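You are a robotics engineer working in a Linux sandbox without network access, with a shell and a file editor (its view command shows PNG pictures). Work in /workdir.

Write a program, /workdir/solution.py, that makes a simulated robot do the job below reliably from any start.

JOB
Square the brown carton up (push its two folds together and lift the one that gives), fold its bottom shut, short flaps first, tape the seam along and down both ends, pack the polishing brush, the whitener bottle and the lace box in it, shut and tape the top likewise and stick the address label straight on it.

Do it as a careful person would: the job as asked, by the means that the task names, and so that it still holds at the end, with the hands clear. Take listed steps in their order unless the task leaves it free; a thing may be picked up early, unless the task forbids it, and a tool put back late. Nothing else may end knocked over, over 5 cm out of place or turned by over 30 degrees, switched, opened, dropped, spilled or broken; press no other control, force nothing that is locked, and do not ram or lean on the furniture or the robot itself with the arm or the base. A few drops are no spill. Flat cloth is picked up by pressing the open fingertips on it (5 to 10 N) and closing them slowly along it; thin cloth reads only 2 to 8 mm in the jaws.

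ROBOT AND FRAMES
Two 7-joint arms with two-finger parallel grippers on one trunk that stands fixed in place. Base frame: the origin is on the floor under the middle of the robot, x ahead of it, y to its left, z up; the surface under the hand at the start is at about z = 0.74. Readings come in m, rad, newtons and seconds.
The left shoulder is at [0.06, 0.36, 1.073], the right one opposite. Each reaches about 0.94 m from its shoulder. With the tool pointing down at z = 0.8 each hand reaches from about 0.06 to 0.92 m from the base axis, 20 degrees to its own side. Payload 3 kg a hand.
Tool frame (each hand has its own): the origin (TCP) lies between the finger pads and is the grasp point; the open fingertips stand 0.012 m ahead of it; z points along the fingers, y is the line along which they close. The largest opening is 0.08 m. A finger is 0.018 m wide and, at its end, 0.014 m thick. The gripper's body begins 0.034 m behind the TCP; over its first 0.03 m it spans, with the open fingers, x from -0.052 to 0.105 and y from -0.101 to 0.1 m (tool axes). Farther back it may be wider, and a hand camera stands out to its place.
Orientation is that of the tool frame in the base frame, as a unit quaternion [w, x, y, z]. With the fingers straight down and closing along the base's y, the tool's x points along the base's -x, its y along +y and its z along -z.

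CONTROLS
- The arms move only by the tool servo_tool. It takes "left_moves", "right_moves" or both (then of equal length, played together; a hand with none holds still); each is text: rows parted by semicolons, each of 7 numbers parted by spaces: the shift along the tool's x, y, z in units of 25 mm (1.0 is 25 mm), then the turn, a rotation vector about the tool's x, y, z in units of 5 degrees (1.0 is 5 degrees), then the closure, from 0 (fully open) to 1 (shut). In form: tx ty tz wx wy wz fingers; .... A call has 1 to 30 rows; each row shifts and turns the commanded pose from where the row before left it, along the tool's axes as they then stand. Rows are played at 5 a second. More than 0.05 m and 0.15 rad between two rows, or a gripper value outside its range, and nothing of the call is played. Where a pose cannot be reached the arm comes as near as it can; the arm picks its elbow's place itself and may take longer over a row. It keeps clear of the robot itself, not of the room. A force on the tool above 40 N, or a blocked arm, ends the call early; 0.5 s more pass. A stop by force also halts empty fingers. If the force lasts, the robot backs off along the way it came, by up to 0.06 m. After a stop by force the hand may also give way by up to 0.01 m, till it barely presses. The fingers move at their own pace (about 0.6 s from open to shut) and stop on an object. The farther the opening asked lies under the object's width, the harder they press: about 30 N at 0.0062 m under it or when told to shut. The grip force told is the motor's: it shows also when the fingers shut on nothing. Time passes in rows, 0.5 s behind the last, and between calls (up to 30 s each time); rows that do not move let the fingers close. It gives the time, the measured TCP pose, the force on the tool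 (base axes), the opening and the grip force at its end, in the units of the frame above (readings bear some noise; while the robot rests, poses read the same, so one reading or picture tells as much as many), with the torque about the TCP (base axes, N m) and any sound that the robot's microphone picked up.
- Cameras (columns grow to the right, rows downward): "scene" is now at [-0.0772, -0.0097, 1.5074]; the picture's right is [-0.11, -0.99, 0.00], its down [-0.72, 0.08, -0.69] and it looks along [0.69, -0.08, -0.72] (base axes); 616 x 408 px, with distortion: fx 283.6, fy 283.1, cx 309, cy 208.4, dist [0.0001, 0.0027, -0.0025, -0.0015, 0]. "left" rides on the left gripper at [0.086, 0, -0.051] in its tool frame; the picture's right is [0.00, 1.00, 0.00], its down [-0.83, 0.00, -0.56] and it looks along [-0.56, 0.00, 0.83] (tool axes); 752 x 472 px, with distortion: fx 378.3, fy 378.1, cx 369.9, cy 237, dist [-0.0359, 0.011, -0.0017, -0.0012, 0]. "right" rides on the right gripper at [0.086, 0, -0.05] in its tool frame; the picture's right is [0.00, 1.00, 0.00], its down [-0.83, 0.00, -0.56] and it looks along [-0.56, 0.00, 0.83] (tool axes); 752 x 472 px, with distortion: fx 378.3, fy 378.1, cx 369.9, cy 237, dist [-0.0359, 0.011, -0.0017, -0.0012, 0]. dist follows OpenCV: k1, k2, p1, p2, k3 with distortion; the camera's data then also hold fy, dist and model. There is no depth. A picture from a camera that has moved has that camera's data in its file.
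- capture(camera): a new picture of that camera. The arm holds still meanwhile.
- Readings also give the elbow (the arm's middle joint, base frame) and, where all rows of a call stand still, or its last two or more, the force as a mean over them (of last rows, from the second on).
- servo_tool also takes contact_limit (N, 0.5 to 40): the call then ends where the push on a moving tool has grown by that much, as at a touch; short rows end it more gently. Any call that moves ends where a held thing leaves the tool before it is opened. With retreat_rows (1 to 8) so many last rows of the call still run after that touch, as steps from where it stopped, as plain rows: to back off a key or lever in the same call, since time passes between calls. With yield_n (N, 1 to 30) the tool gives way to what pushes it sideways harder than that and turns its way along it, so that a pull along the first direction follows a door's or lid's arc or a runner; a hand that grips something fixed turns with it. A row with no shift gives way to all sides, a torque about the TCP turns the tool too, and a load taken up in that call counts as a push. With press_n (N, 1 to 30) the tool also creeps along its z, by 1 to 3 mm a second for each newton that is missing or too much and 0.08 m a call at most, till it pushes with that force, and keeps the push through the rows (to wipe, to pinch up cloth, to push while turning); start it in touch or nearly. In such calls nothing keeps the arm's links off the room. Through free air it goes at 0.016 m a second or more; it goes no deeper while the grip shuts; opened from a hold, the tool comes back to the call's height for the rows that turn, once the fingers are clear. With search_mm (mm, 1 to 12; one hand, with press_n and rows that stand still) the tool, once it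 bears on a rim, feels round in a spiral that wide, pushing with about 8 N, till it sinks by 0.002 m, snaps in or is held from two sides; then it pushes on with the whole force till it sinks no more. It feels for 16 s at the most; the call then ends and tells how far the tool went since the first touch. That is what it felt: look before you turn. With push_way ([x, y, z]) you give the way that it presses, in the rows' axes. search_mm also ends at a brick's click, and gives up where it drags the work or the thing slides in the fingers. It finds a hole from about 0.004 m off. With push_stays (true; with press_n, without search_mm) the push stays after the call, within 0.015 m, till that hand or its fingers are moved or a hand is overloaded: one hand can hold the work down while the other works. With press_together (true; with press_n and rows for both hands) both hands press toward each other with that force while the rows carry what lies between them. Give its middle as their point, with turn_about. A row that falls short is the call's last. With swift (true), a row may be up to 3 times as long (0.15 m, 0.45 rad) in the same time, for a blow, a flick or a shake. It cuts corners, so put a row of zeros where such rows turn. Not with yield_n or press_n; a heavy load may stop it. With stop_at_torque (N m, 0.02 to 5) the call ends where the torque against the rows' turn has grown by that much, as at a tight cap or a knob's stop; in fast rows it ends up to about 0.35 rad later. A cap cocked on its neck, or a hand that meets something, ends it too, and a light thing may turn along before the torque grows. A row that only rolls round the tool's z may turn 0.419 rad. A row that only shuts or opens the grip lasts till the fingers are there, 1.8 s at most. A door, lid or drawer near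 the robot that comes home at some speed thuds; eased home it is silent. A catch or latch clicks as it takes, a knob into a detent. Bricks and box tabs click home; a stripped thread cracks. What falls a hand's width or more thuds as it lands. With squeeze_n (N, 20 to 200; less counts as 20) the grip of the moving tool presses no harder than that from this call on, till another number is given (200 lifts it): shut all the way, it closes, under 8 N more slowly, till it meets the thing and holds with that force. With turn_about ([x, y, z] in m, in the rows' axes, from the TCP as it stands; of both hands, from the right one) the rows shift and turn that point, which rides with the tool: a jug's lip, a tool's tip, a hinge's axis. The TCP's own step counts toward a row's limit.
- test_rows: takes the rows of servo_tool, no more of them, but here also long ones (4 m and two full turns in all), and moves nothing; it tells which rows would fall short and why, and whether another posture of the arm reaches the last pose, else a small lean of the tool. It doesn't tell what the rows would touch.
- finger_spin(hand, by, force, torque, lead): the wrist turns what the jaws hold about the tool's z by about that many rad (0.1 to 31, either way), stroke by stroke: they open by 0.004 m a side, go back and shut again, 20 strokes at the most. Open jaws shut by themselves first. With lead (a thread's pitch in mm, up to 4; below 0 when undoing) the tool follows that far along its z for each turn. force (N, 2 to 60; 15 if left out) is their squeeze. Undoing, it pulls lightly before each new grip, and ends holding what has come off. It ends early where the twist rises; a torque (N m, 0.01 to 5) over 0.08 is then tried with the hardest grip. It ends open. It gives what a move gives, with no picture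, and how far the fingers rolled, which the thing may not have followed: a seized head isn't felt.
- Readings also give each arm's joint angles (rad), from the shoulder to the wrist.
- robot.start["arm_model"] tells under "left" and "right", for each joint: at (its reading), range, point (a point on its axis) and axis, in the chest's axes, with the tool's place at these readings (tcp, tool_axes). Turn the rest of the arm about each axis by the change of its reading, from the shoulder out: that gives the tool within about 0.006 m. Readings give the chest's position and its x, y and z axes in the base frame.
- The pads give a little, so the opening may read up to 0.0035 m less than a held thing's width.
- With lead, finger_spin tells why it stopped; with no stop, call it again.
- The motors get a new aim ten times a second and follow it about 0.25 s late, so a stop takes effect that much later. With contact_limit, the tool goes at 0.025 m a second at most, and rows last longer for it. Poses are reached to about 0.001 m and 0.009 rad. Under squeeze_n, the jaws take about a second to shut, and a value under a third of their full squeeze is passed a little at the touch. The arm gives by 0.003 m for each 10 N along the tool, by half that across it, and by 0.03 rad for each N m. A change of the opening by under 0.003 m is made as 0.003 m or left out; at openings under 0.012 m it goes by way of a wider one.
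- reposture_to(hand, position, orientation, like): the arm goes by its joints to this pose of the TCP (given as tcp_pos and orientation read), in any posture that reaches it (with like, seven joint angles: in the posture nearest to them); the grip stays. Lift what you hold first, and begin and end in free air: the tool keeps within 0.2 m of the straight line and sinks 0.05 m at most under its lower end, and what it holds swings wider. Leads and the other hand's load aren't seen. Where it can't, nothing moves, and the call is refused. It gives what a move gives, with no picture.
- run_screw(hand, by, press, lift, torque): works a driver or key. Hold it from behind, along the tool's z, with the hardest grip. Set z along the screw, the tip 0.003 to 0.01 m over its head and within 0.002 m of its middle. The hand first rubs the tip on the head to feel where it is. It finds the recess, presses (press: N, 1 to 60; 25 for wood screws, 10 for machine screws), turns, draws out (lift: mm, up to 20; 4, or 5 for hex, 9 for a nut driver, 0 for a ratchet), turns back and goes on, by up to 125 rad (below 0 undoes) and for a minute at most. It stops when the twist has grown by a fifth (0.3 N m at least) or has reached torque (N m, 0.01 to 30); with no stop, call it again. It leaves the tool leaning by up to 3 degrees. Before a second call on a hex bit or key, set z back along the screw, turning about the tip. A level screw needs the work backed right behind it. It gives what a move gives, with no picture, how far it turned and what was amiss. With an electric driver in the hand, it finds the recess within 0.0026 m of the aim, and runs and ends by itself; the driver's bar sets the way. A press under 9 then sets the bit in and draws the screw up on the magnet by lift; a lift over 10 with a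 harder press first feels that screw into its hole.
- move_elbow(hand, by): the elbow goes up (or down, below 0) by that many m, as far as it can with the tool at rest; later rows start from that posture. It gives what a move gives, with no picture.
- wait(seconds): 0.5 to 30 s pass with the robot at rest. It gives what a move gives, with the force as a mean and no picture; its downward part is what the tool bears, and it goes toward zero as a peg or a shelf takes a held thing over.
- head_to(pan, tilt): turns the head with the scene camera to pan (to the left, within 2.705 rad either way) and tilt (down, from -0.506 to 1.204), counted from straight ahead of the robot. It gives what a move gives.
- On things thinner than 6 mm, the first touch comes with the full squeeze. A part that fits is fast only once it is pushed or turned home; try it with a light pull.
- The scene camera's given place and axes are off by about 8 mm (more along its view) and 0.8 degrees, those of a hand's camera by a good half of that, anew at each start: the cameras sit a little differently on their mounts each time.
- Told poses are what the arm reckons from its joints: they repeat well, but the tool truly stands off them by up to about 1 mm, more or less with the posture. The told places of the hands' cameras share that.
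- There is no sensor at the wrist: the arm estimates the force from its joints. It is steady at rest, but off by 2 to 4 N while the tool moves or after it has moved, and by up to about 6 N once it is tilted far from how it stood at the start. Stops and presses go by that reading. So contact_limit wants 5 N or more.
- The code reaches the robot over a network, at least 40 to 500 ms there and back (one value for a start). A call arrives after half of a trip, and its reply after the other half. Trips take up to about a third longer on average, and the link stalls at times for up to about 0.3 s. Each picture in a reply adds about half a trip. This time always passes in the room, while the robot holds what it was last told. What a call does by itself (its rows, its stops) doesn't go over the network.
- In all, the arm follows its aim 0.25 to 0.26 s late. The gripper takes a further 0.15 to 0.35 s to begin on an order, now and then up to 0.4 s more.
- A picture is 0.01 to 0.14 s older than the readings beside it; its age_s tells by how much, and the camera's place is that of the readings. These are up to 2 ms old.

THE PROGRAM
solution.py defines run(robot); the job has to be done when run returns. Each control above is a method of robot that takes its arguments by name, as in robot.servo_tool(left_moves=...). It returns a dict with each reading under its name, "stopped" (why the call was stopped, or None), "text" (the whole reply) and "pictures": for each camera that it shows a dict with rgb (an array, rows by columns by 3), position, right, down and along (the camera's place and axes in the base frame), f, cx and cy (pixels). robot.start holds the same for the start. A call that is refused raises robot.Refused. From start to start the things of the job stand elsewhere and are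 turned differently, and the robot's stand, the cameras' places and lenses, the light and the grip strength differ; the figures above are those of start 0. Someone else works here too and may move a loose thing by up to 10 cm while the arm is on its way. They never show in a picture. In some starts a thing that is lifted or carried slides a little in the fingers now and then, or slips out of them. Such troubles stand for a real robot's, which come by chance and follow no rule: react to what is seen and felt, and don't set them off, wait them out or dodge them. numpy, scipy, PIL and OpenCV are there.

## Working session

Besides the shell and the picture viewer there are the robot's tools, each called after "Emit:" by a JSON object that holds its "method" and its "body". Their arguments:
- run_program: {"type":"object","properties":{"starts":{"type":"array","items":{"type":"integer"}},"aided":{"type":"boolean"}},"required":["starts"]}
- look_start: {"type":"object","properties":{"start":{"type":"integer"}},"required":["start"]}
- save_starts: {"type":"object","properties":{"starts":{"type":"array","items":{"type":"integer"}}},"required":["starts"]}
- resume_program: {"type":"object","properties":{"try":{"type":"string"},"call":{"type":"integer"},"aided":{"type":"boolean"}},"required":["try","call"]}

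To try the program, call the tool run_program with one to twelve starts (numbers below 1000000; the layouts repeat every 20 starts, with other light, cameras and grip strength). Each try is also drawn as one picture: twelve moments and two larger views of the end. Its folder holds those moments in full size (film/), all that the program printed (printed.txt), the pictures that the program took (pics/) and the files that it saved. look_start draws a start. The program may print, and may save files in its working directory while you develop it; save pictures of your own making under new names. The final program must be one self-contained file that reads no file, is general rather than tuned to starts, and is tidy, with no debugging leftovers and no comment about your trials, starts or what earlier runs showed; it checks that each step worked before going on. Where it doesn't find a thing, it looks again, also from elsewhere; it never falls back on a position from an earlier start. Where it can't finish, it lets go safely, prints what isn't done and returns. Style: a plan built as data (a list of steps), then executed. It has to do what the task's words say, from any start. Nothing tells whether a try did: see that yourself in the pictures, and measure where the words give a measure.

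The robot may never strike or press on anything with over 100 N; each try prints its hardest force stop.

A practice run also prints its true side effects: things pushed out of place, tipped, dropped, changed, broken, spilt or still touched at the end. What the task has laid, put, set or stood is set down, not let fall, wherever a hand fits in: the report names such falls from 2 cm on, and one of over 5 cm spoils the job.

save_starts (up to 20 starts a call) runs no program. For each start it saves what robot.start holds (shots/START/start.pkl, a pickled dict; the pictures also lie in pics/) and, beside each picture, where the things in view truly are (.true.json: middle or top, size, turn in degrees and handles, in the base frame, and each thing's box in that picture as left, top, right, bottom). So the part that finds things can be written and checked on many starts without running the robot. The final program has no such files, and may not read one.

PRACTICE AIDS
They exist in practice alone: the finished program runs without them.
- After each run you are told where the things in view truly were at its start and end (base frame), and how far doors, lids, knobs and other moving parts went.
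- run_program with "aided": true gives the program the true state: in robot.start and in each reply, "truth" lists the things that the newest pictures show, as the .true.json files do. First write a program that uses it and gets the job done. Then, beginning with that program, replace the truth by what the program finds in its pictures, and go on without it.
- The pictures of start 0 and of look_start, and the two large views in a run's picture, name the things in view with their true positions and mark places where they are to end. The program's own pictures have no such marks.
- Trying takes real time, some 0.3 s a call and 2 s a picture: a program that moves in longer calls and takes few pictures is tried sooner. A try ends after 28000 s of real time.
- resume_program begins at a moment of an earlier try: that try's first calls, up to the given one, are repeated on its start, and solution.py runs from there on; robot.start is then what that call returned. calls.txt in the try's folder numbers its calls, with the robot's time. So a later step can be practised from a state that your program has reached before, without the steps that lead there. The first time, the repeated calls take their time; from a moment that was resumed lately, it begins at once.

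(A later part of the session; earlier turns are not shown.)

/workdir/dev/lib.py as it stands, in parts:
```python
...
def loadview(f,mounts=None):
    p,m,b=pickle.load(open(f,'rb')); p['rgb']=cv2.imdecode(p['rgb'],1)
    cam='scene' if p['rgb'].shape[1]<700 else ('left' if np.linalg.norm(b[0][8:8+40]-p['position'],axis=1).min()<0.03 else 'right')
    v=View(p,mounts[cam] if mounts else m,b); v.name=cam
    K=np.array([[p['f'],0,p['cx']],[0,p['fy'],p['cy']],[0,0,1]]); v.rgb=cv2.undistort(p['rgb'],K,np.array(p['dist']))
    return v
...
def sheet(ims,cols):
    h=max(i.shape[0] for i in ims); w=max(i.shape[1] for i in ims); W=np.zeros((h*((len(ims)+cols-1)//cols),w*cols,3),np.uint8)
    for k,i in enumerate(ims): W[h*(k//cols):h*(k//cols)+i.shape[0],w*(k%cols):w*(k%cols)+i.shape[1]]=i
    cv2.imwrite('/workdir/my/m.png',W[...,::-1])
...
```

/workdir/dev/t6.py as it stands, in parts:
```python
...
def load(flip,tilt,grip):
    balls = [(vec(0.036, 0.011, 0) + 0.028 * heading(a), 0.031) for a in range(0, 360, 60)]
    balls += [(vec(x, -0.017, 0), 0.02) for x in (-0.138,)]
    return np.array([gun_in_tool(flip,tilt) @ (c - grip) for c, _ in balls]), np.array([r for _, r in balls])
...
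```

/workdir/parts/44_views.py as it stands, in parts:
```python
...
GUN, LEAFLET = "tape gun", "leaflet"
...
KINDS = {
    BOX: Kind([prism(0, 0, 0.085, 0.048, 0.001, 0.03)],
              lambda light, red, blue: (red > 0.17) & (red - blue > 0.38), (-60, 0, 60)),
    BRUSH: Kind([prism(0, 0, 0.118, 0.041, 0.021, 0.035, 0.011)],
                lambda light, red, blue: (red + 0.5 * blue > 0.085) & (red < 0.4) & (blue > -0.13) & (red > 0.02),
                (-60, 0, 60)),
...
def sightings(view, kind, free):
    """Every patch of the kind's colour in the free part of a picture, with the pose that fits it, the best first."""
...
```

```bash
cd /workdir
cat > dev/f30.py <<'E'
exec(open('/workdir/dev/lib.py').read())
ims=[]
for run in ('067_start36','069_start29','067_start22','067_start32'):
    fs=[f for f in sorted(glob.glob(f'runs/{run}/view*.pkl')) if cv2.imdecode(pickle.load(open(f,'rb'))[0]['rgb'],1).shape[1]>700]
    vs=[loadview(f) for f in fs]; vs=[v for v in vs if v.told_place[2]<1.0 and v.told_place[1]<-0.4]
    v=vs[-1]; free=v.arm_depth>2
    m=KINDS[GUN].colour(*np.moveaxis(v.colour,2,0)); im=v.rgb.copy(); im[m&free]=(0,255,0); im[~free]//=2; ims.append(cv2.resize(im,None,fx=.6,fy=.6))
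    print(run,[(s.pose,round(s.match,2),round(s.seen,2)) for s in sightings(v,KINDS[GUN],free)][:2],v.colour[60:200:30,340].tolist().__repr__()[:0],v.colour[40:200:40,330].round(2).tolist())
sheet(ims,2)
E
python3 dev/f30.py
```

```text
067_start36 [(array([ 0.441, -0.534, 24.49 ]), np.float64(0.5), np.float64(1.0)), (array([ 0.441, -0.534, 24.49 ]), np.float64(0.5), np.float64(1.0))]  [[-0.38999998569488525, 0.4699999988079071, 0.1899999976158142], [-0.3100000023841858, 0.3400000035762787, 0.20999999344348907], [-0.1599999964237213, 0.2800000011920929, 0.20999999344348907], [-0.15000000596046448, 0.2199999988079071, 0.20999999344348907]]
069_start29 [(array([  0.253,  -0.562, 169.74 ]), np.float64(0.39), np.float64(1.03)), (array([ 0.437, -0.554, -0.862]), np.float64(0.36), np.float64(0.58))]  [[-0.14000000059604645, 0.17000000178813934, 0.20999999344348907], [-0.23999999463558197, 0.27000001072883606, 0.20999999344348907], [-0.7300000190734863, 0.5199999809265137, 0.20000000298023224], [-0.6800000071525574, 0.23000000417232513, -0.4300000071525574]]
067_start22 [(array([ 0.57 , -0.599, -1.133]), np.float64(0.96), np.float64(1.0)), (array([ 0.57 , -0.599, -1.133]), np.float64(0.96), np.float64(1.0))]  [[-0.5199999809265137, 0.6000000238418579, 0.1899999976158142], [-0.5899999737739563, 0.47999998927116394, 0.1899999976158142], [-0.47999998927116394, 0.44999998807907104, 0.20999999344348907], [-0.6399999856948853, 0.4399999976158142, 0.23000000417232513]]
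067_start32 [(array([ 0.527, -0.552,  7.42 ]), np.float64(0.96), np.float64(0.8)), (array([ 0.527, -0.552,  7.42 ]), np.float64(0.96), np.float64(0.8))]  [[-0.5699999928474426, 0.009999999776482582, 0.05999999865889549], [-0.6399999856948853, 0.009999999776482582, 0.03999999910593033], [-0.550000011920929, -0.0, 0.05999999865889549], [-0.6200000047683716, 0.0, 0.05999999865889549]]
```

View /workdir/my/m.png

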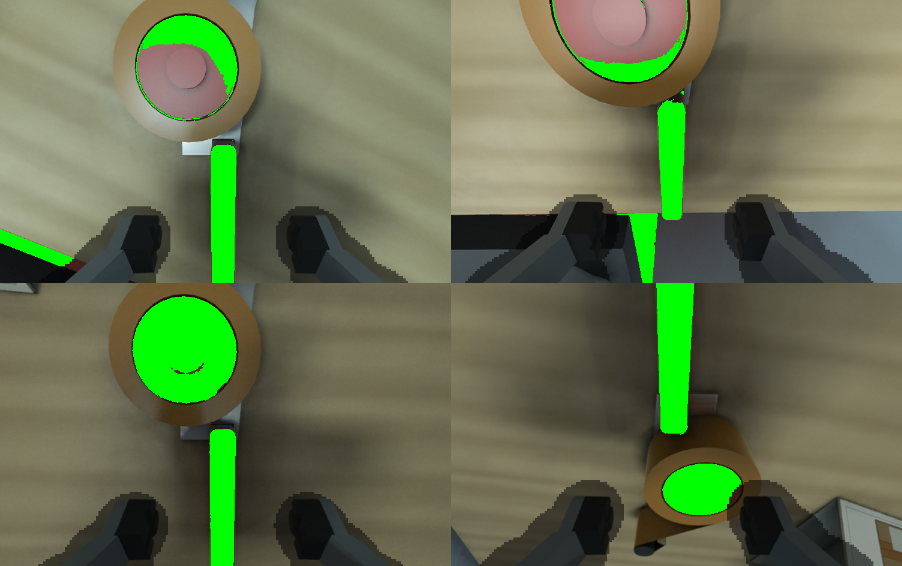

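```bash
cd /workdir && ls parts dev && wc -l parts/* && cat parts/10_geometry.py parts/20_arm.py
```

```text
dev:
aid.py
base0.py
base1.py
bg.sh
c1.py
crops.py
ctx.py
draw3.py
dry.py
e46.py
e47.py
e50.py
e57.py
e62.py
e63.py
exp.py
exp021.py
f1.py
f10.py
f11.py
f12.py
f13.py
f14.py
f15.py
f16.py
f17.py
f2.py
f20.py
f21.py
f22.py
f23.py
f24.py
f25.py
f26.py
f27.py
f28.py
f29.py
f3.py
f30.py
f4.py
f5.py
f6.py
f7.py
f8.py
f9.py
kin.py
last.sh
lg.py
lib.py
look.py
mont.py
old_ways.py
ortho.py
p1.py
p2.py
p3.py
p4.py
p5.py
p6.py
p7.py
par.sh
pic.py
run.py
scenes.py
sub.py
t1.py
t2.py
t3.py
t4.py
t5.py
t6.py
t7.py
t_kin.py
tapes.py
trace.py
x.py
x_cap.py
z.py
zoom.py

parts:
10_geometry.py
20_arm.py
30_planner.py
40_hands.py
44_views.py
46_carton.py
50_ways.py
60_bench.py
70_steps.py
71_handle.py
72_square.py
74_shut.py
76_pack.py
78_label.py
80_plan.py
   118 parts/10_geometry.py
   101 parts/20_arm.py
   132 parts/30_planner.py
   229 parts/40_hands.py
   196 parts/44_views.py
   177 parts/46_carton.py
   344 parts/50_ways.py
   176 parts/60_bench.py
    58 parts/70_steps.py
    70 parts/71_handle.py
   173 parts/72_square.py
   198 parts/74_shut.py
    45 parts/76_pack.py
    77 parts/78_label.py
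    62 parts/80_plan.py
  2156 total
import heapq
import itertools
import math
from collections import namedtuple
from functools import partial

import cv2
import numpy as np
from scipy.optimize import least_squares
from scipy.spatial.transform import Rotation

HANDS = ("left", "right")
OTHER = {"left": "right", "right": "left"}
TABLE = 0.74
TIP = 0.012
OPEN = 0.08
STIFFNESS = 2500
GENTLE, FIRM = 20, 200
X, Y, Z = np.eye(3)
CAMERA = np.array([0.086, 0, -0.05])

Pose = namedtuple("Pose", "p R gap")
Block = namedtuple("Block", "centre axes half")


class Trouble(Exception):
    """A step did not work out."""


# ---------------------------------------------------------------- geometry

def vec(*values):
    return np.array(values, float)


def unit(v):
    return np.asarray(v, float) / np.linalg.norm(v)


def sin(degrees):
    return math.sin(math.radians(degrees))


def cos(degrees):
    return math.cos(math.radians(degrees))


def heading(degrees):
    return vec(cos(degrees), sin(degrees), 0)


def bearing(v):
    return math.degrees(math.atan2(v[1], v[0]))


def wrap(degrees, period=360):
    return (degrees + period / 2) % period - period / 2


def cross(a, b):
    return vec(a[1] * b[2] - a[2] * b[1], a[2] * b[0] - a[0] * b[2], a[0] * b[1] - a[1] * b[0])


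def turn(axis, degrees):
    """The matrix of a turn about a unit axis."""
    K = np.array([[0, -axis[2], axis[1]], [axis[2], 0, -axis[0]], [-axis[1], axis[0], 0]])
    return np.eye(3) + sin(degrees) * K + (1 - cos(degrees)) * K @ K


def tool_axes(fingers, camera):
    """The tool's axes with the fingers along one direction and the camera towards another."""
    z = unit(fingers)
    x = unit(camera - z * (camera @ z))
    return np.column_stack([x, cross(z, x), z])


def leaning(towards, degrees):
    """The fingers' direction when the wrist leans from upright towards a level direction."""
    return -Z * cos(degrees) - towards * sin(degrees)


def placed(point, R, own, gap):
    """The pose that brings a point of the tool (own, in its axes) to a point of the room."""
    return Pose(point - R @ own, R, gap)


def shifted(pose, by, gap=None):
    return Pose(pose.p + by, pose.R, pose.gap if gap is None else gap)


def upright_block(xy, yaw, length, width, low, high):
    return Block(vec(xy[0], xy[1], (low + high) / 2), turn(Z, yaw), vec(length, width, high - low) / 2)


def lowered(block, by):
    return block._replace(centre=block.centre - by * Z)


def points_of(block):
    return block.centre + (np.array(list(itertools.product(np.linspace(-1, 1, 5), repeat=3))) * block.half) @ block.axes.T


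def clearance(centres, radii, blocks):
    """The least distance from balls (... x m x 3) to any of the blocks."""
    least = np.full(centres.shape[:-2], 1.0)
    for block in blocks:
        out = np.abs((centres - block.centre) @ block.axes) - block.half
        inside = np.minimum(np.maximum(np.maximum(out[..., 0], out[..., 1]), out[..., 2]), 0)
        np.maximum(out, 0, out=out)
        least = np.minimum(least, (np.sqrt(np.einsum("...i,...i", out, out)) + inside - radii).min(-1))
    return least


def between(a, ra, b, rb):
    """The least distance between two sets of balls."""
    square = (a * a).sum(-1)[..., :, None] + (b * b).sum(-1)[..., None, :] - 2 * a @ b.swapaxes(-1, -2)
    return (np.sqrt(np.maximum(square, 0)) - ra[:, None] - rb).min((-1, -2))


# ---------------------------------------------------------------- the arms

def _hand_balls():
    fingers = [((0, s * y, z), r) for s in (-1, 1)
               for y, z, r in ((0.007, 0.004, 0.009), (0.011, -0.009, 0.010), (0.017, -0.023, 0.012))]
    body = [((0, y, -0.055), 0.022) for y in np.linspace(-0.08, 0.08, 7)]
    body += [((0, y, -0.08), 0.028) for y in np.linspace(-0.075, 0.075, 5)]
    body += [((-0.037, 0, -0.062), 0.021), ((0.093, 0, -0.06), 0.02), ((0.06, 0, -0.075), 0.012)]
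    body += [((0, y, -0.12), 0.028) for y in (-0.06, 0.06)]
    body += [((0, 0, z), 0.048) for z in (-0.125, -0.165, -0.205, -0.24)]
    centres = np.array([c for c, _ in fingers + body], float)
    spread = np.zeros_like(centres)
    spread[:len(fingers), 1] = np.sign(centres[:len(fingers), 1]) / 2
    return centres, spread, np.array([r for _, r in fingers + body])


HAND_CENTRES, HAND_SPREAD, HAND_RADII = _hand_balls()
FINGER_BALLS = 6
NO_LOAD = (np.zeros((0, 3)), np.zeros(0))
TRUNK = Block(vec(-0.14, 0, 1.0), np.eye(3), vec(0.14, 0.11, 0.6))
FLOOR = upright_block((0.8, 0), 0, 1.2, 3, 0, TABLE)


def hand_balls(p, R, gap, load=NO_LOAD):
    """Balls that cover the hand and what it carries, for arrays of poses."""
    own = np.concatenate([HAND_CENTRES, load[0]])
    spread = np.concatenate([HAND_SPREAD, 0 * load[0]])
    own = own + np.asarray(gap)[..., None, None] * spread
    return p[..., None, :] + own @ R.swapaxes(-1, -2), np.concatenate([HAND_RADII, load[1]])


class Arm:
    """Kinematics and a ball model of one arm, for many postures at once."""

    def __init__(self, model, chest):
        self.at = np.array(model["at"])
        self.low, self.high = np.array(model["range"]).T
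        self.axis = np.array([unit(a) for a in model["axis"]])
        self.point = np.array(model["point"]) + chest
        self.tcp = np.array(model["tcp"]) + chest
        self.tool = Rotation.from_matrix(np.array(model["tool_axes"]).T).as_matrix()
        self.cross = np.array([np.cross(np.eye(3), a) for a in self.axis])
        self.inward = -np.sign(self.point[0, 1])
        column = self.point[0] - np.outer([0.0, 0.1, 0.2, 0.3], Z)
        self.bases = np.vstack([column, column * (1, -1, 1)]), np.tile((0.085, 0.072, 0.072, 0.09), 2)

    def forward(self, q):
        """Joint points, joint axes, TCP and tool axes of postures (n x 7)."""
        d = (q - self.at)[..., None, None]
        turns = np.eye(3) + np.sin(d) * self.cross + (1 - np.cos(d)) * (self.cross @ self.cross)
        R, t = np.broadcast_to(np.eye(3), (len(q), 3, 3)), np.zeros((len(q), 3))
        points, axes = np.empty((2, len(q), 7, 3))
        for i in range(7):
            points[:, i], axes[:, i] = R @ self.point[i] + t, R @ self.axis[i]
            R = R @ turns[:, i]
            t = points[:, i] - R @ self.point[i]
        return points, axes, R @ self.tcp + t, R @ self.tool

    def solve(self, q, p, R, steps, ease=0.0):
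        """Postures near q that reach the poses, and their misses; ease draws them away from the joints' ends."""
        middle, half = (self.low + self.high) / 2, (self.high - self.low) / 2
        for k in range(steps + 1):
            points, axes, tcp, tool = self.forward(q)
            error = np.hstack([p - tcp, 0.3 * Rotation.from_matrix(R @ tool.swapaxes(1, 2)).as_rotvec()])
            if k == steps:
                return q, np.linalg.norm(error, axis=1)
            J = np.concatenate([np.cross(axes, tcp[:, None] - points), 0.3 * axes], 2)
            u = (q - middle) / half
            free = -ease * (k < steps - 3) * (0.1 * u + 3 * u ** 7)
            rest = error - np.einsum("nij,ni->nj", J, free)
            step = (J @ np.linalg.solve(J.swapaxes(1, 2) @ J + 2e-4 * np.eye(6), rest[..., None]))[..., 0] + free
            q = np.clip(q + step / np.maximum(1, np.abs(step).max(1, keepdims=True) / 0.6), self.low, self.high)

    def slack(self, q):
        """How far a posture is from the nearest end of a joint, a stretched elbow counting as one."""
        return np.minimum(np.minimum(q - self.low, self.high - q).min(-1), 0.6 * (q[..., 3] - 0.55))

    def balls(self, q):
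        """Balls that cover shoulder (2), upper arm (5), forearm (5) and wrist (2)."""
        P, A, _, _ = self.forward(q.reshape(-1, 7))
        along = A[:, 4] * np.sign(np.sum(A[:, 4] * (P[:, 4] - P[:, 3]), 1))[:, None]
        out = [(P[:, 1] + k * A[:, 1], 0.075) for k in (-0.07, 0.07)]
        out += [(P[:, 1] + k * (P[:, 2] - P[:, 1]), 0.064) for k in (0.3, 0.55, 0.8)]
        out += [(P[:, 3] + k * A[:, 3], 0.064) for k in (-0.05, 0.05)]
        out += [(P[:, 4] - k * along, 0.06) for k in (0.3, 0.23)]
        out += [(P[:, 4] - k * along + 0.075 * self.inward * A[:, 5], 0.04) for k in (0.16, 0.1, 0.05)]
        out += [(P[:, 4] + k * self.inward * A[:, 5], 0.055) for k in (0.0, 0.07)]
        centres = np.stack([c for c, _ in out], 1)
        return centres.reshape(q.shape[:-1] + (len(out), 3)), np.array([r for _, r in out])

    def room(self, q, hand, blocks):
        """The arm's clearance from the blocks, from the trunk, from both arms' bases, from itself and from its hand."""
        centres, radii = self.balls(q)
        return np.minimum.reduce([
            clearance(centres, radii, [TRUNK, *blocks]),
            between(centres[..., 7:, :], radii[7:], *self.bases),
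            between(centres[..., 9:, :], radii[9:], centres[..., :2, :], radii[:2]),
            between(*hand, *self.bases),
            between(*hand, centres[..., :11, :], radii[:11] - 0.01 * (np.arange(11) > 1))])
```

```bash
cd /workdir && cat parts/30_planner.py parts/40_hands.py
```

```text
# ---------------------------------------------------------------- choosing postures

Way = namedtuple("Way", "poses side cost note", defaults=(0, 0.0, None))
Choice = namedtuple("Choice", "way postures balls merit")
THOROUGH = 60


def merit(slack, room):
    """1 and more is comfortable, below 0 is impossible."""
    slack, room = (slack - 0.04) / 0.2, room / 0.02
    return np.minimum(np.minimum(slack, room), 1) + 0.1 * np.clip(slack, 0, 3) + 0.05 * np.clip(room, 0, 3)


class Planner:
    """Picks, among several ways to do a step, the one that leaves the arms most room."""

    def __init__(self, start):
        chest = np.array(start["chest position"])
        self.arms = {h: Arm(start["arm_model"][h], chest) for h in HANDS}
        self.random = np.random.default_rng(0)
        self.shunned = {h: [] for h in HANDS}

    def seeds(self, hand, targets, each):
        arm = self.arms[hand]
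        n = len(targets) * each
        q = self.random.uniform([0, -0.6, -1.5, 1.2, -2.2, 0.4, arm.low[6] + 0.5],
                                [0, 0.9, 1.5, 2.6, 2.2, 2.2, arm.high[6] - 0.5], (n, 7))
        offset = np.repeat(targets, each, 0) - arm.point[0]
        q[:, 0] = arm.axis[0, 2] * np.arctan2(offset[:, 1], offset[:, 0]) - 0.7 * q[:, 2]
        return np.clip(q, arm.low, arm.high)

    def rate(self, hand, ways, blocks, bulk=(), load=NO_LOAD, each=12, close=()):
        """Follows all ways from several postures, best first.

        Nothing may touch the blocks, only fingers and load the bulk, and only the hand what is close.
        """
        arm = self.arms[hand]
        p = np.array([[pose.p for pose in way.poses] for way in ways])
        R = np.array([[pose.R for pose in way.poses] for way in ways])
        centres, radii = hand_balls(p, R, [[pose.gap for pose in way.poses] for way in ways], load)
        body = slice(FINGER_BALLS, len(HAND_RADII))
        hand_room = np.minimum(2 * clearance(centres, radii, [TRUNK, *blocks]),
                               3 * clearance(centres[..., body, :], radii[body], [FLOOR, *bulk]) + 0.012).min(1)
        index = np.flatnonzero(hand_room > 0)
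        if not len(index):
            return []
        middle = p.shape[1] // 2
        q = self.seeds(hand, p[index, middle], each)
        index = np.repeat(index, each)
        q, miss = arm.solve(q, p[index, middle], R[index, middle], 14, ease=0.15)
        track = q[:, None]
        for k in (*range(middle - 1, -1, -1), *range(middle + 1, p.shape[1]), None):
            good = (miss < 0.003) & (arm.slack(q) > 0.04)
            index, track = index[good], track[good]
            if not len(index):
                return []
            if k is not None:
                neighbour = track[:, 0 if k < middle else -1]
                q, miss = arm.solve(neighbour, p[index, k], R[index, k], 3)
                miss += np.abs(q - neighbour).max(1) > 1.0
                track = np.concatenate([q[:, None], track] if k < middle else [track, q[:, None]], 1)
        room = arm.room(track, (centres[index], radii), [FLOOR, *blocks, *bulk, *close]).min(1)
        worth = merit(arm.slack(track).min(1), np.minimum(room, hand_room[index]))
        worth -= np.array([way.cost for way in ways])[index] * (worth > 0) * np.minimum(worth, 1)
        worth *= 1 - 0.04 * np.abs(track[:, 0, :3]).sum(1)
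        for posture in self.shunned[hand]:
            worth *= np.where(np.abs(track - posture).max(2).min(1) < 0.3, 0.4, 1)
        links, link_radii = arm.balls(track)
        return [Choice(ways[index[i]], track[i],
                       (np.concatenate([links[i], centres[index[i]]], 1), np.concatenate([link_radii, radii])),
                       worth[i]) for i in np.argsort(-worth) if worth[i] > 0]

    def connect(self, hand, begin, end, free):
        """A chain of postures from begin to end whose legs are free, from two trees that grow towards each other, or None."""
        trees = [[[begin]], [[end]]]
        for tried in range(50):
            own, other = trees[::1 - 2 * (tried % 2)]
            tips, far_tips = (np.array([branch[-1] for branch in tree]) for tree in (own, other))
            aims = begin + (end - begin) * self.random.uniform(0, 1, (40, 1)) + self.random.normal(0, 0.3 + 0.02 * tried, (40, 7))
            roots = np.linalg.norm(aims[:, None] - tips, axis=2).argmin(1)
            steps = aims - tips[roots]
            new = tips[roots] + steps * self.random.uniform(0.2, 0.9, (40, 1)) / np.linalg.norm(steps, axis=1, keepdims=True)
            good = (self.arms[hand].slack(new) > 0.12) & free(tips[roots], new, 8)
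            own += [own[root] + [q] for root, q in zip(roots[good], new[good])]
            facing = np.linalg.norm(new[good, None] - far_tips, axis=2).argmin(1)
            for k in np.flatnonzero(free(new[good], far_tips[facing])):
                chain = own[len(tips) + k] + other[facing[k]][::-1]
                return chain[::1 - 2 * (tried % 2)]
        return None

    @staticmethod
    def pair(lefts, rights, keep=14):
        """The best two choices, one for each hand, that belong together and keep clear of each other."""
        best, best_merit = None, 0
        for side in {choice.way.side for choice in lefts}:
            L, R = (varied([c for c in choices if c.way.side == side], keep) for choices in (lefts, rights))
            if not L or not R:
                continue
            right_balls = np.array([c.balls[0] for c in R])
            for left in L:
                if left.merit <= best_merit:
                    break
                room = between(*left.balls, right_balls, R[0].balls[1]).min(1)
                own = np.array([c.merit for c in R])
                worth = np.minimum(np.minimum(own, left.merit), room / 0.02) + 0.01 * (own + left.merit) * (room > 0)
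                if worth.max() > best_merit:
                    best, best_merit = {"left": left, "right": R[worth.argmax()]}, worth.max()
        return best_merit, best


def beside(choices, centres, radii):
    """The merit and the best of the choices, given another arm that may be at any of some places (n x m x 3)."""
    best = (0, None)
    for choice in choices:
        if choice.merit <= best[0]:
            break
        room = between(choice.balls[0][:, None], choice.balls[1], centres, radii).min()
        best = max(best, (min(choice.merit, room / 0.02), choice), key=lambda rated: rated[0])
    return best


def varied(choices, keep):
    """The best few choices, leaving out those that repeat a way in nearly the same posture."""
    kept = []
    for choice in choices:
        if all(c.way is not choice.way or np.abs(c.postures[0] - choice.postures[0]).max() > 0.45 for c in kept):
            kept.append(choice)
            if len(kept) == keep:
                break
    return kept


# ---------------------------------------------------------------- moving

class Hands:
    """Drives both arms and keeps track of what they were told."""

    def __init__(self, robot):
        self.robot = robot
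        self.planner = Planner(robot.start)
        self.now = robot.start
        self.aim = {h: self.pose(h) for h in HANDS}
        self.load = {h: NO_LOAD for h in HANDS}
        self.trail = []

    def pose(self, hand):
        w, x, y, z = self.now[hand + "_orientation"]
        return Pose(np.array(self.now[hand + "_tcp_pos"]), Rotation.from_quat([x, y, z, w]).as_matrix(),
                    self.now[hand + "_finger_gap"])

    def posture(self, hand):
        return np.array(self.now[hand + "_joint angles"])

    def force(self, hand):
        return np.array(self.now[hand + "_contact_force"])

    def gap(self, hand):
        return self.now[hand + "_finger_gap"]

    def wait(self, seconds):
        self.now = self.robot.wait(seconds=seconds)

    def follow(self, tracks, step=0.04, swing=0.13, hold=0, **options):
        """Takes the hands through their poses together. Tells whether a touch ended it early."""
        rows = {h: [self.aim[h]] for h in tracks}
        for goals in zip(*tracks.values()):
            legs = {h: (rows[h][-1], goal, Rotation.from_matrix(rows[h][-1].R.T @ goal.R).as_rotvec())
                    for h, goal in zip(tracks, goals)}
            count = max(math.ceil(max(np.linalg.norm(b.p - a.p) / step, np.linalg.norm(w) / swing, 0.5) - 1e-6)
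                        for a, b, w in legs.values())
            for h, (a, b, w) in legs.items():
                rows[h] += [Pose(a.p + (b.p - a.p) * k, a.R @ Rotation.from_rotvec(w * k).as_matrix(), b.gap)
                            for k in np.arange(1, count + 1) / count]
        for h in rows:
            rows[h] += [rows[h][-1]] * hold
        for first in range(0, len(next(iter(rows.values()))) - 1, 30):
            part = {h: rows[h][first:first + 31] for h in rows}
            self.now = self.robot.servo_tool(**{h + "_moves": self.text(part[h]) for h in part}, **options)
            short = "out of reach" in self.now["text"]
            passed = [{**self.aim, **dict(zip(part, poses))} for poses in zip(*part.values())]
            if short or self.now["stopped"]:
                del passed[2 + np.argmin([sum(math.dist(aims[h].p, self.pose(h).p) for h in part) for aims in passed[1:]]):]
                passed[-1].update({h: self.pose(h)._replace(gap=passed[-1][h].gap) for h in part})
            self.trail += passed[:-1]
            self.aim = passed[-1]
            if "contact_limit" in options and "changed by" in (self.now["stopped"] or ""):
                return True
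            if short or self.now["stopped"]:
                self.fail({h: self.posture(h) for h in part},
                          self.now["stopped"] or next(line for line in self.now["text"].split("\n") if "out of reach" in line))
        return False

    def fail(self, postures, why):
        """Gives a move up, and has the planner prefer other postures from now on."""
        for hand, posture in postures.items():
            self.planner.shunned[hand].append(posture)
        raise Trouble(why)

    @staticmethod
    def text(poses):
        rows = []
        for a, b in zip(poses, poses[1:]):
            spin = Rotation.from_matrix(a.R.T @ b.R).as_rotvec(degrees=True) / 5
            closure = min(1.0, max(0.0, 1 - b.gap / OPEN))
            rows.append(" ".join(f"{v:.5f}" for v in (*(a.R.T @ (b.p - a.p) / 0.025), *spin, closure)))
        return ";".join(rows)

    def play(self, tracks, first, last=None, **options):
        return self.follow({h: poses[first:last] for h, poses in tracks.items()}, **options)

    def move(self, hand, *poses, **options):
        return self.follow({hand: poses}, **options)

    def shift(self, hand, by, gap=None, **options):
        return self.move(hand, shifted(self.aim[hand], by, gap), **options)

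    def grip(self, gaps, hold=3, **options):
        self.follow({h: [self.aim[h]._replace(gap=gap)] for h, gap in gaps.items()}, hold=hold, **options)

    def back_out(self, holding):
        """Goes back along the way that the hands came from free air; those that hold something stay shut."""
        trail = self.trail[::-1]
        try:
            if trail:
                self.follow({h: [aims[h]._replace(gap=0.0) if h in holding else aims[h] for aims in trail] for h in HANDS})
        except Trouble:
            self.grip({h: 0.0 if h in holding else min(self.gap(h) + 0.02, OPEN) for h in HANDS})
            self.follow({h: [shifted(self.aim[h], 0.07 * Z)] for h in HANDS}, step=0.01)
        finally:
            self.trail = []

    def alight(self, poses):
        """Comes down on something hard, so slowly at last that it does not knock."""
        self.follow({h: [shifted(pose, 0.02 * Z)] for h, pose in poses.items()}, step=0.02)
        self.follow({h: [shifted(pose, 0.007 * Z)] for h, pose in poses.items()}, step=0.005)
        self.follow({h: [pose] for h, pose in poses.items()}, step=0.0012, hold=1)

    def feel_down(self, hand, pose, above, below):
        """Lowers the hand until it bears on something near a pose. Gives the height of the first touch over that pose."""
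        self.move(hand, shifted(pose, above * Z), step=0.01, hold=1)
        free = self.force(hand)[2]
        while self.force(hand)[2] < free + 6:
            if self.aim[hand].p[2] < pose.p[2] - below:
                raise Trouble(f"the {hand} hand felt nothing")
            self.shift(hand, -0.003 * Z, hold=1)
        return self.aim[hand].p[2] + (self.force(hand)[2] - free) / STIFFNESS - pose.p[2]

    def balls(self, hand, q):
        """Balls that cover an arm, its hand and its load in postures q (n x 7)."""
        arm = self.planner.arms[hand]
        _, _, p, R = arm.forward(q)
        own = hand_balls(p, R, np.full(len(q), max(self.gap(hand), self.aim[hand].gap)), self.load[hand])
        links = arm.balls(q)
        return own, (np.concatenate([links[0], own[0]], 1), np.concatenate([links[1], own[1]]))

    def all_balls(self):
        sets = [self.planner.arms["left"].bases]
        for h in HANDS:
            centres, radii = self.balls(h, self.posture(h)[None])[1]
            sets.append((centres[0], radii))
        return [np.concatenate(column) for column in zip(*sets)]

    def rooms(self, hand, q, other, blocks):
        """For postures (n x 7), the clearance from the robot itself, from the other arm and from each block."""
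        own, whole = self.balls(hand, q)
        return np.column_stack([self.planner.arms[hand].room(q, own, []),
                                between(*whole, *self.balls(OTHER[hand], other[None])[1]) - 0.01,
                                *(clearance(*whole, [block]) for block in (TRUNK, *blocks))])

    def route(self, hand, begin, end, other, blocks):
        """Postures to pass through so that the arm gets from begin to end clear of everything, or None."""
        if np.abs(end - begin).max() < 0.02:
            return [end]
        ends = np.array([begin, end])
        tight = self.rooms(hand, ends, other, blocks)
        if tight[1].min() < -0.0105:
            return None

        def free(a, b, samples=22):
            line = (a[..., None, :] + (b - a)[..., None, :] * np.linspace(0, 1, samples)[:, None]).reshape(-1, 7)
            away = np.linalg.norm((line[:, None] - ends)[..., :6], axis=2)
            needed = np.minimum((tight - 0.004 + 0.015 * away[..., None]).min(1), 0.03)
            return (self.rooms(hand, line, other, blocks) > needed).reshape(-1, samples * tight.shape[1]).all(1)

        path = [begin, end] if free(begin, end)[0] else self.planner.connect(hand, begin, end, free)
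        stops = [0]
        while path and stops[-1] < len(path) - 1:
            beyond = free(path[stops[-1]], np.array(path[stops[-1] + 1:]))
            stops.append(stops[-1] + 1 + np.flatnonzero(beyond).max(initial=0))
        return path and [path[k] for k in stops[1:]]

    def swing(self, hand, end, pose=None, halvings=1):
        """Goes to a posture by the joints, in legs short enough to stay on the checked line. Tells whether it could."""
        begin = self.posture(hand)
        _, _, p, R = self.planner.arms[hand].forward(np.linspace(begin, end, 9))
        far = np.abs((end - begin) * vec(1, 1, 1, 1, 0.7, 0.7, 0.4)).max()
        if far < 0.01 and not pose:
            return True
        if far < 1 and p[:, 2].min() > p[::8, 2].min() - 0.03 and np.linalg.norm(p[4] - p[::8].mean(0)) < 0.12:
            p, R, _ = pose or (p[-1], R[-1], None)
            x, y, z, w = Rotation.from_matrix(R).as_quat()
            try:
                self.now = self.robot.reposture_to(hand=hand, position=p.tolist(), orientation=[w, x, y, z], like=end.tolist())
            except self.robot.Refused:
                halvings -= 1
            else:
                self.aim[hand] = (self.pose(hand) if self.now["stopped"] else Pose(p, R, 0))._replace(gap=self.aim[hand].gap)
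                if self.now["stopped"]:
                    self.fail({hand: end}, self.now["stopped"])
                return np.abs(self.posture(hand) - end).max() < 0.25
        return halvings >= 0 and self.swing(hand, (begin + end) / 2, None, halvings) and self.swing(hand, end, pose, halvings)

    def parkings(self, hand):
        """Postures high up on the arm's own side: the usual one, one farther out and one drawn in."""
        arm = self.planner.arms[hand]
        p = np.array([(0.42, 0.4, 1.2), (0.42, 0.6, 1.25), (0.3, 0.5, 1.35)]) * (1, -arm.inward, 1)
        return arm.solve(np.tile(vec(0, -0.2, 0, 2.0, 0, 1.2, 0), (3, 1)), p, tool_axes(-Z, -X), 12)[0]

    def parked_balls(self, hand):
        return self.balls(hand, self.parkings(hand)[:1])[1]

    def moves_to(self, choices, blocks, busy):
        """Postures that take the arms, one at a time, to where their choices begin. One without parks, unless it is busy."""
        stations = [np.array([self.posture(h)] if h == busy else
                             [self.posture(h), *self.parkings(h), *(choices[h].postures[:1] if h in choices else ())])
                    for h in HANDS]
        goal = tuple(len(own) - 1 if h in choices or h == busy else 1 for h, own in zip(HANDS, stations))

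        def effort(a, b):
            return sum(1 + np.linalg.norm(own[i] - own[j]) for own, i, j in zip(stations, a, b) if i != j)

        queue, moves = [(0, 0, (0, 0), (0, 0), 0)], {}
        while queue and goal not in moves:
            _, spent, before, state, k = heapq.heappop(queue)
            if state in moves:
                continue
            route = self.route(HANDS[k], stations[k][before[k]], stations[k][state[k]], stations[1 - k][state[1 - k]],
                               [FLOOR, *blocks]) if moves else []
            if route is not None:
                moves[state] = moves.get(before, []) + [(HANDS[k], q) for q in route]
                for k, own in enumerate(stations):
                    for after in ((*state[:k], i, *state[k + 1:]) for i in range(1, len(own))):
                        far = spent + effort(state, after)
                        heapq.heappush(queue, (far + effort(after, goal), far, state, after, k))
        return moves.get(goal)

    def take_up(self, choices, blocks, busy=None):
        def pose_at(hand, q):
            return choices[hand].way.poses[0] if hand in choices and (q == choices[hand].postures[0]).all() else None

        self.trail = []
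        for _ in range(4):
            moves = self.moves_to(choices, blocks, busy)
            if moves and all(self.swing(hand, q, pose_at(hand, q)) for hand, q in moves):
                return
        self.fail({h: choice.postures[0] for h, choice in choices.items()}, "the arms found no free way")

    def park(self, blocks, busy=None):
        self.take_up({}, blocks, busy)
```

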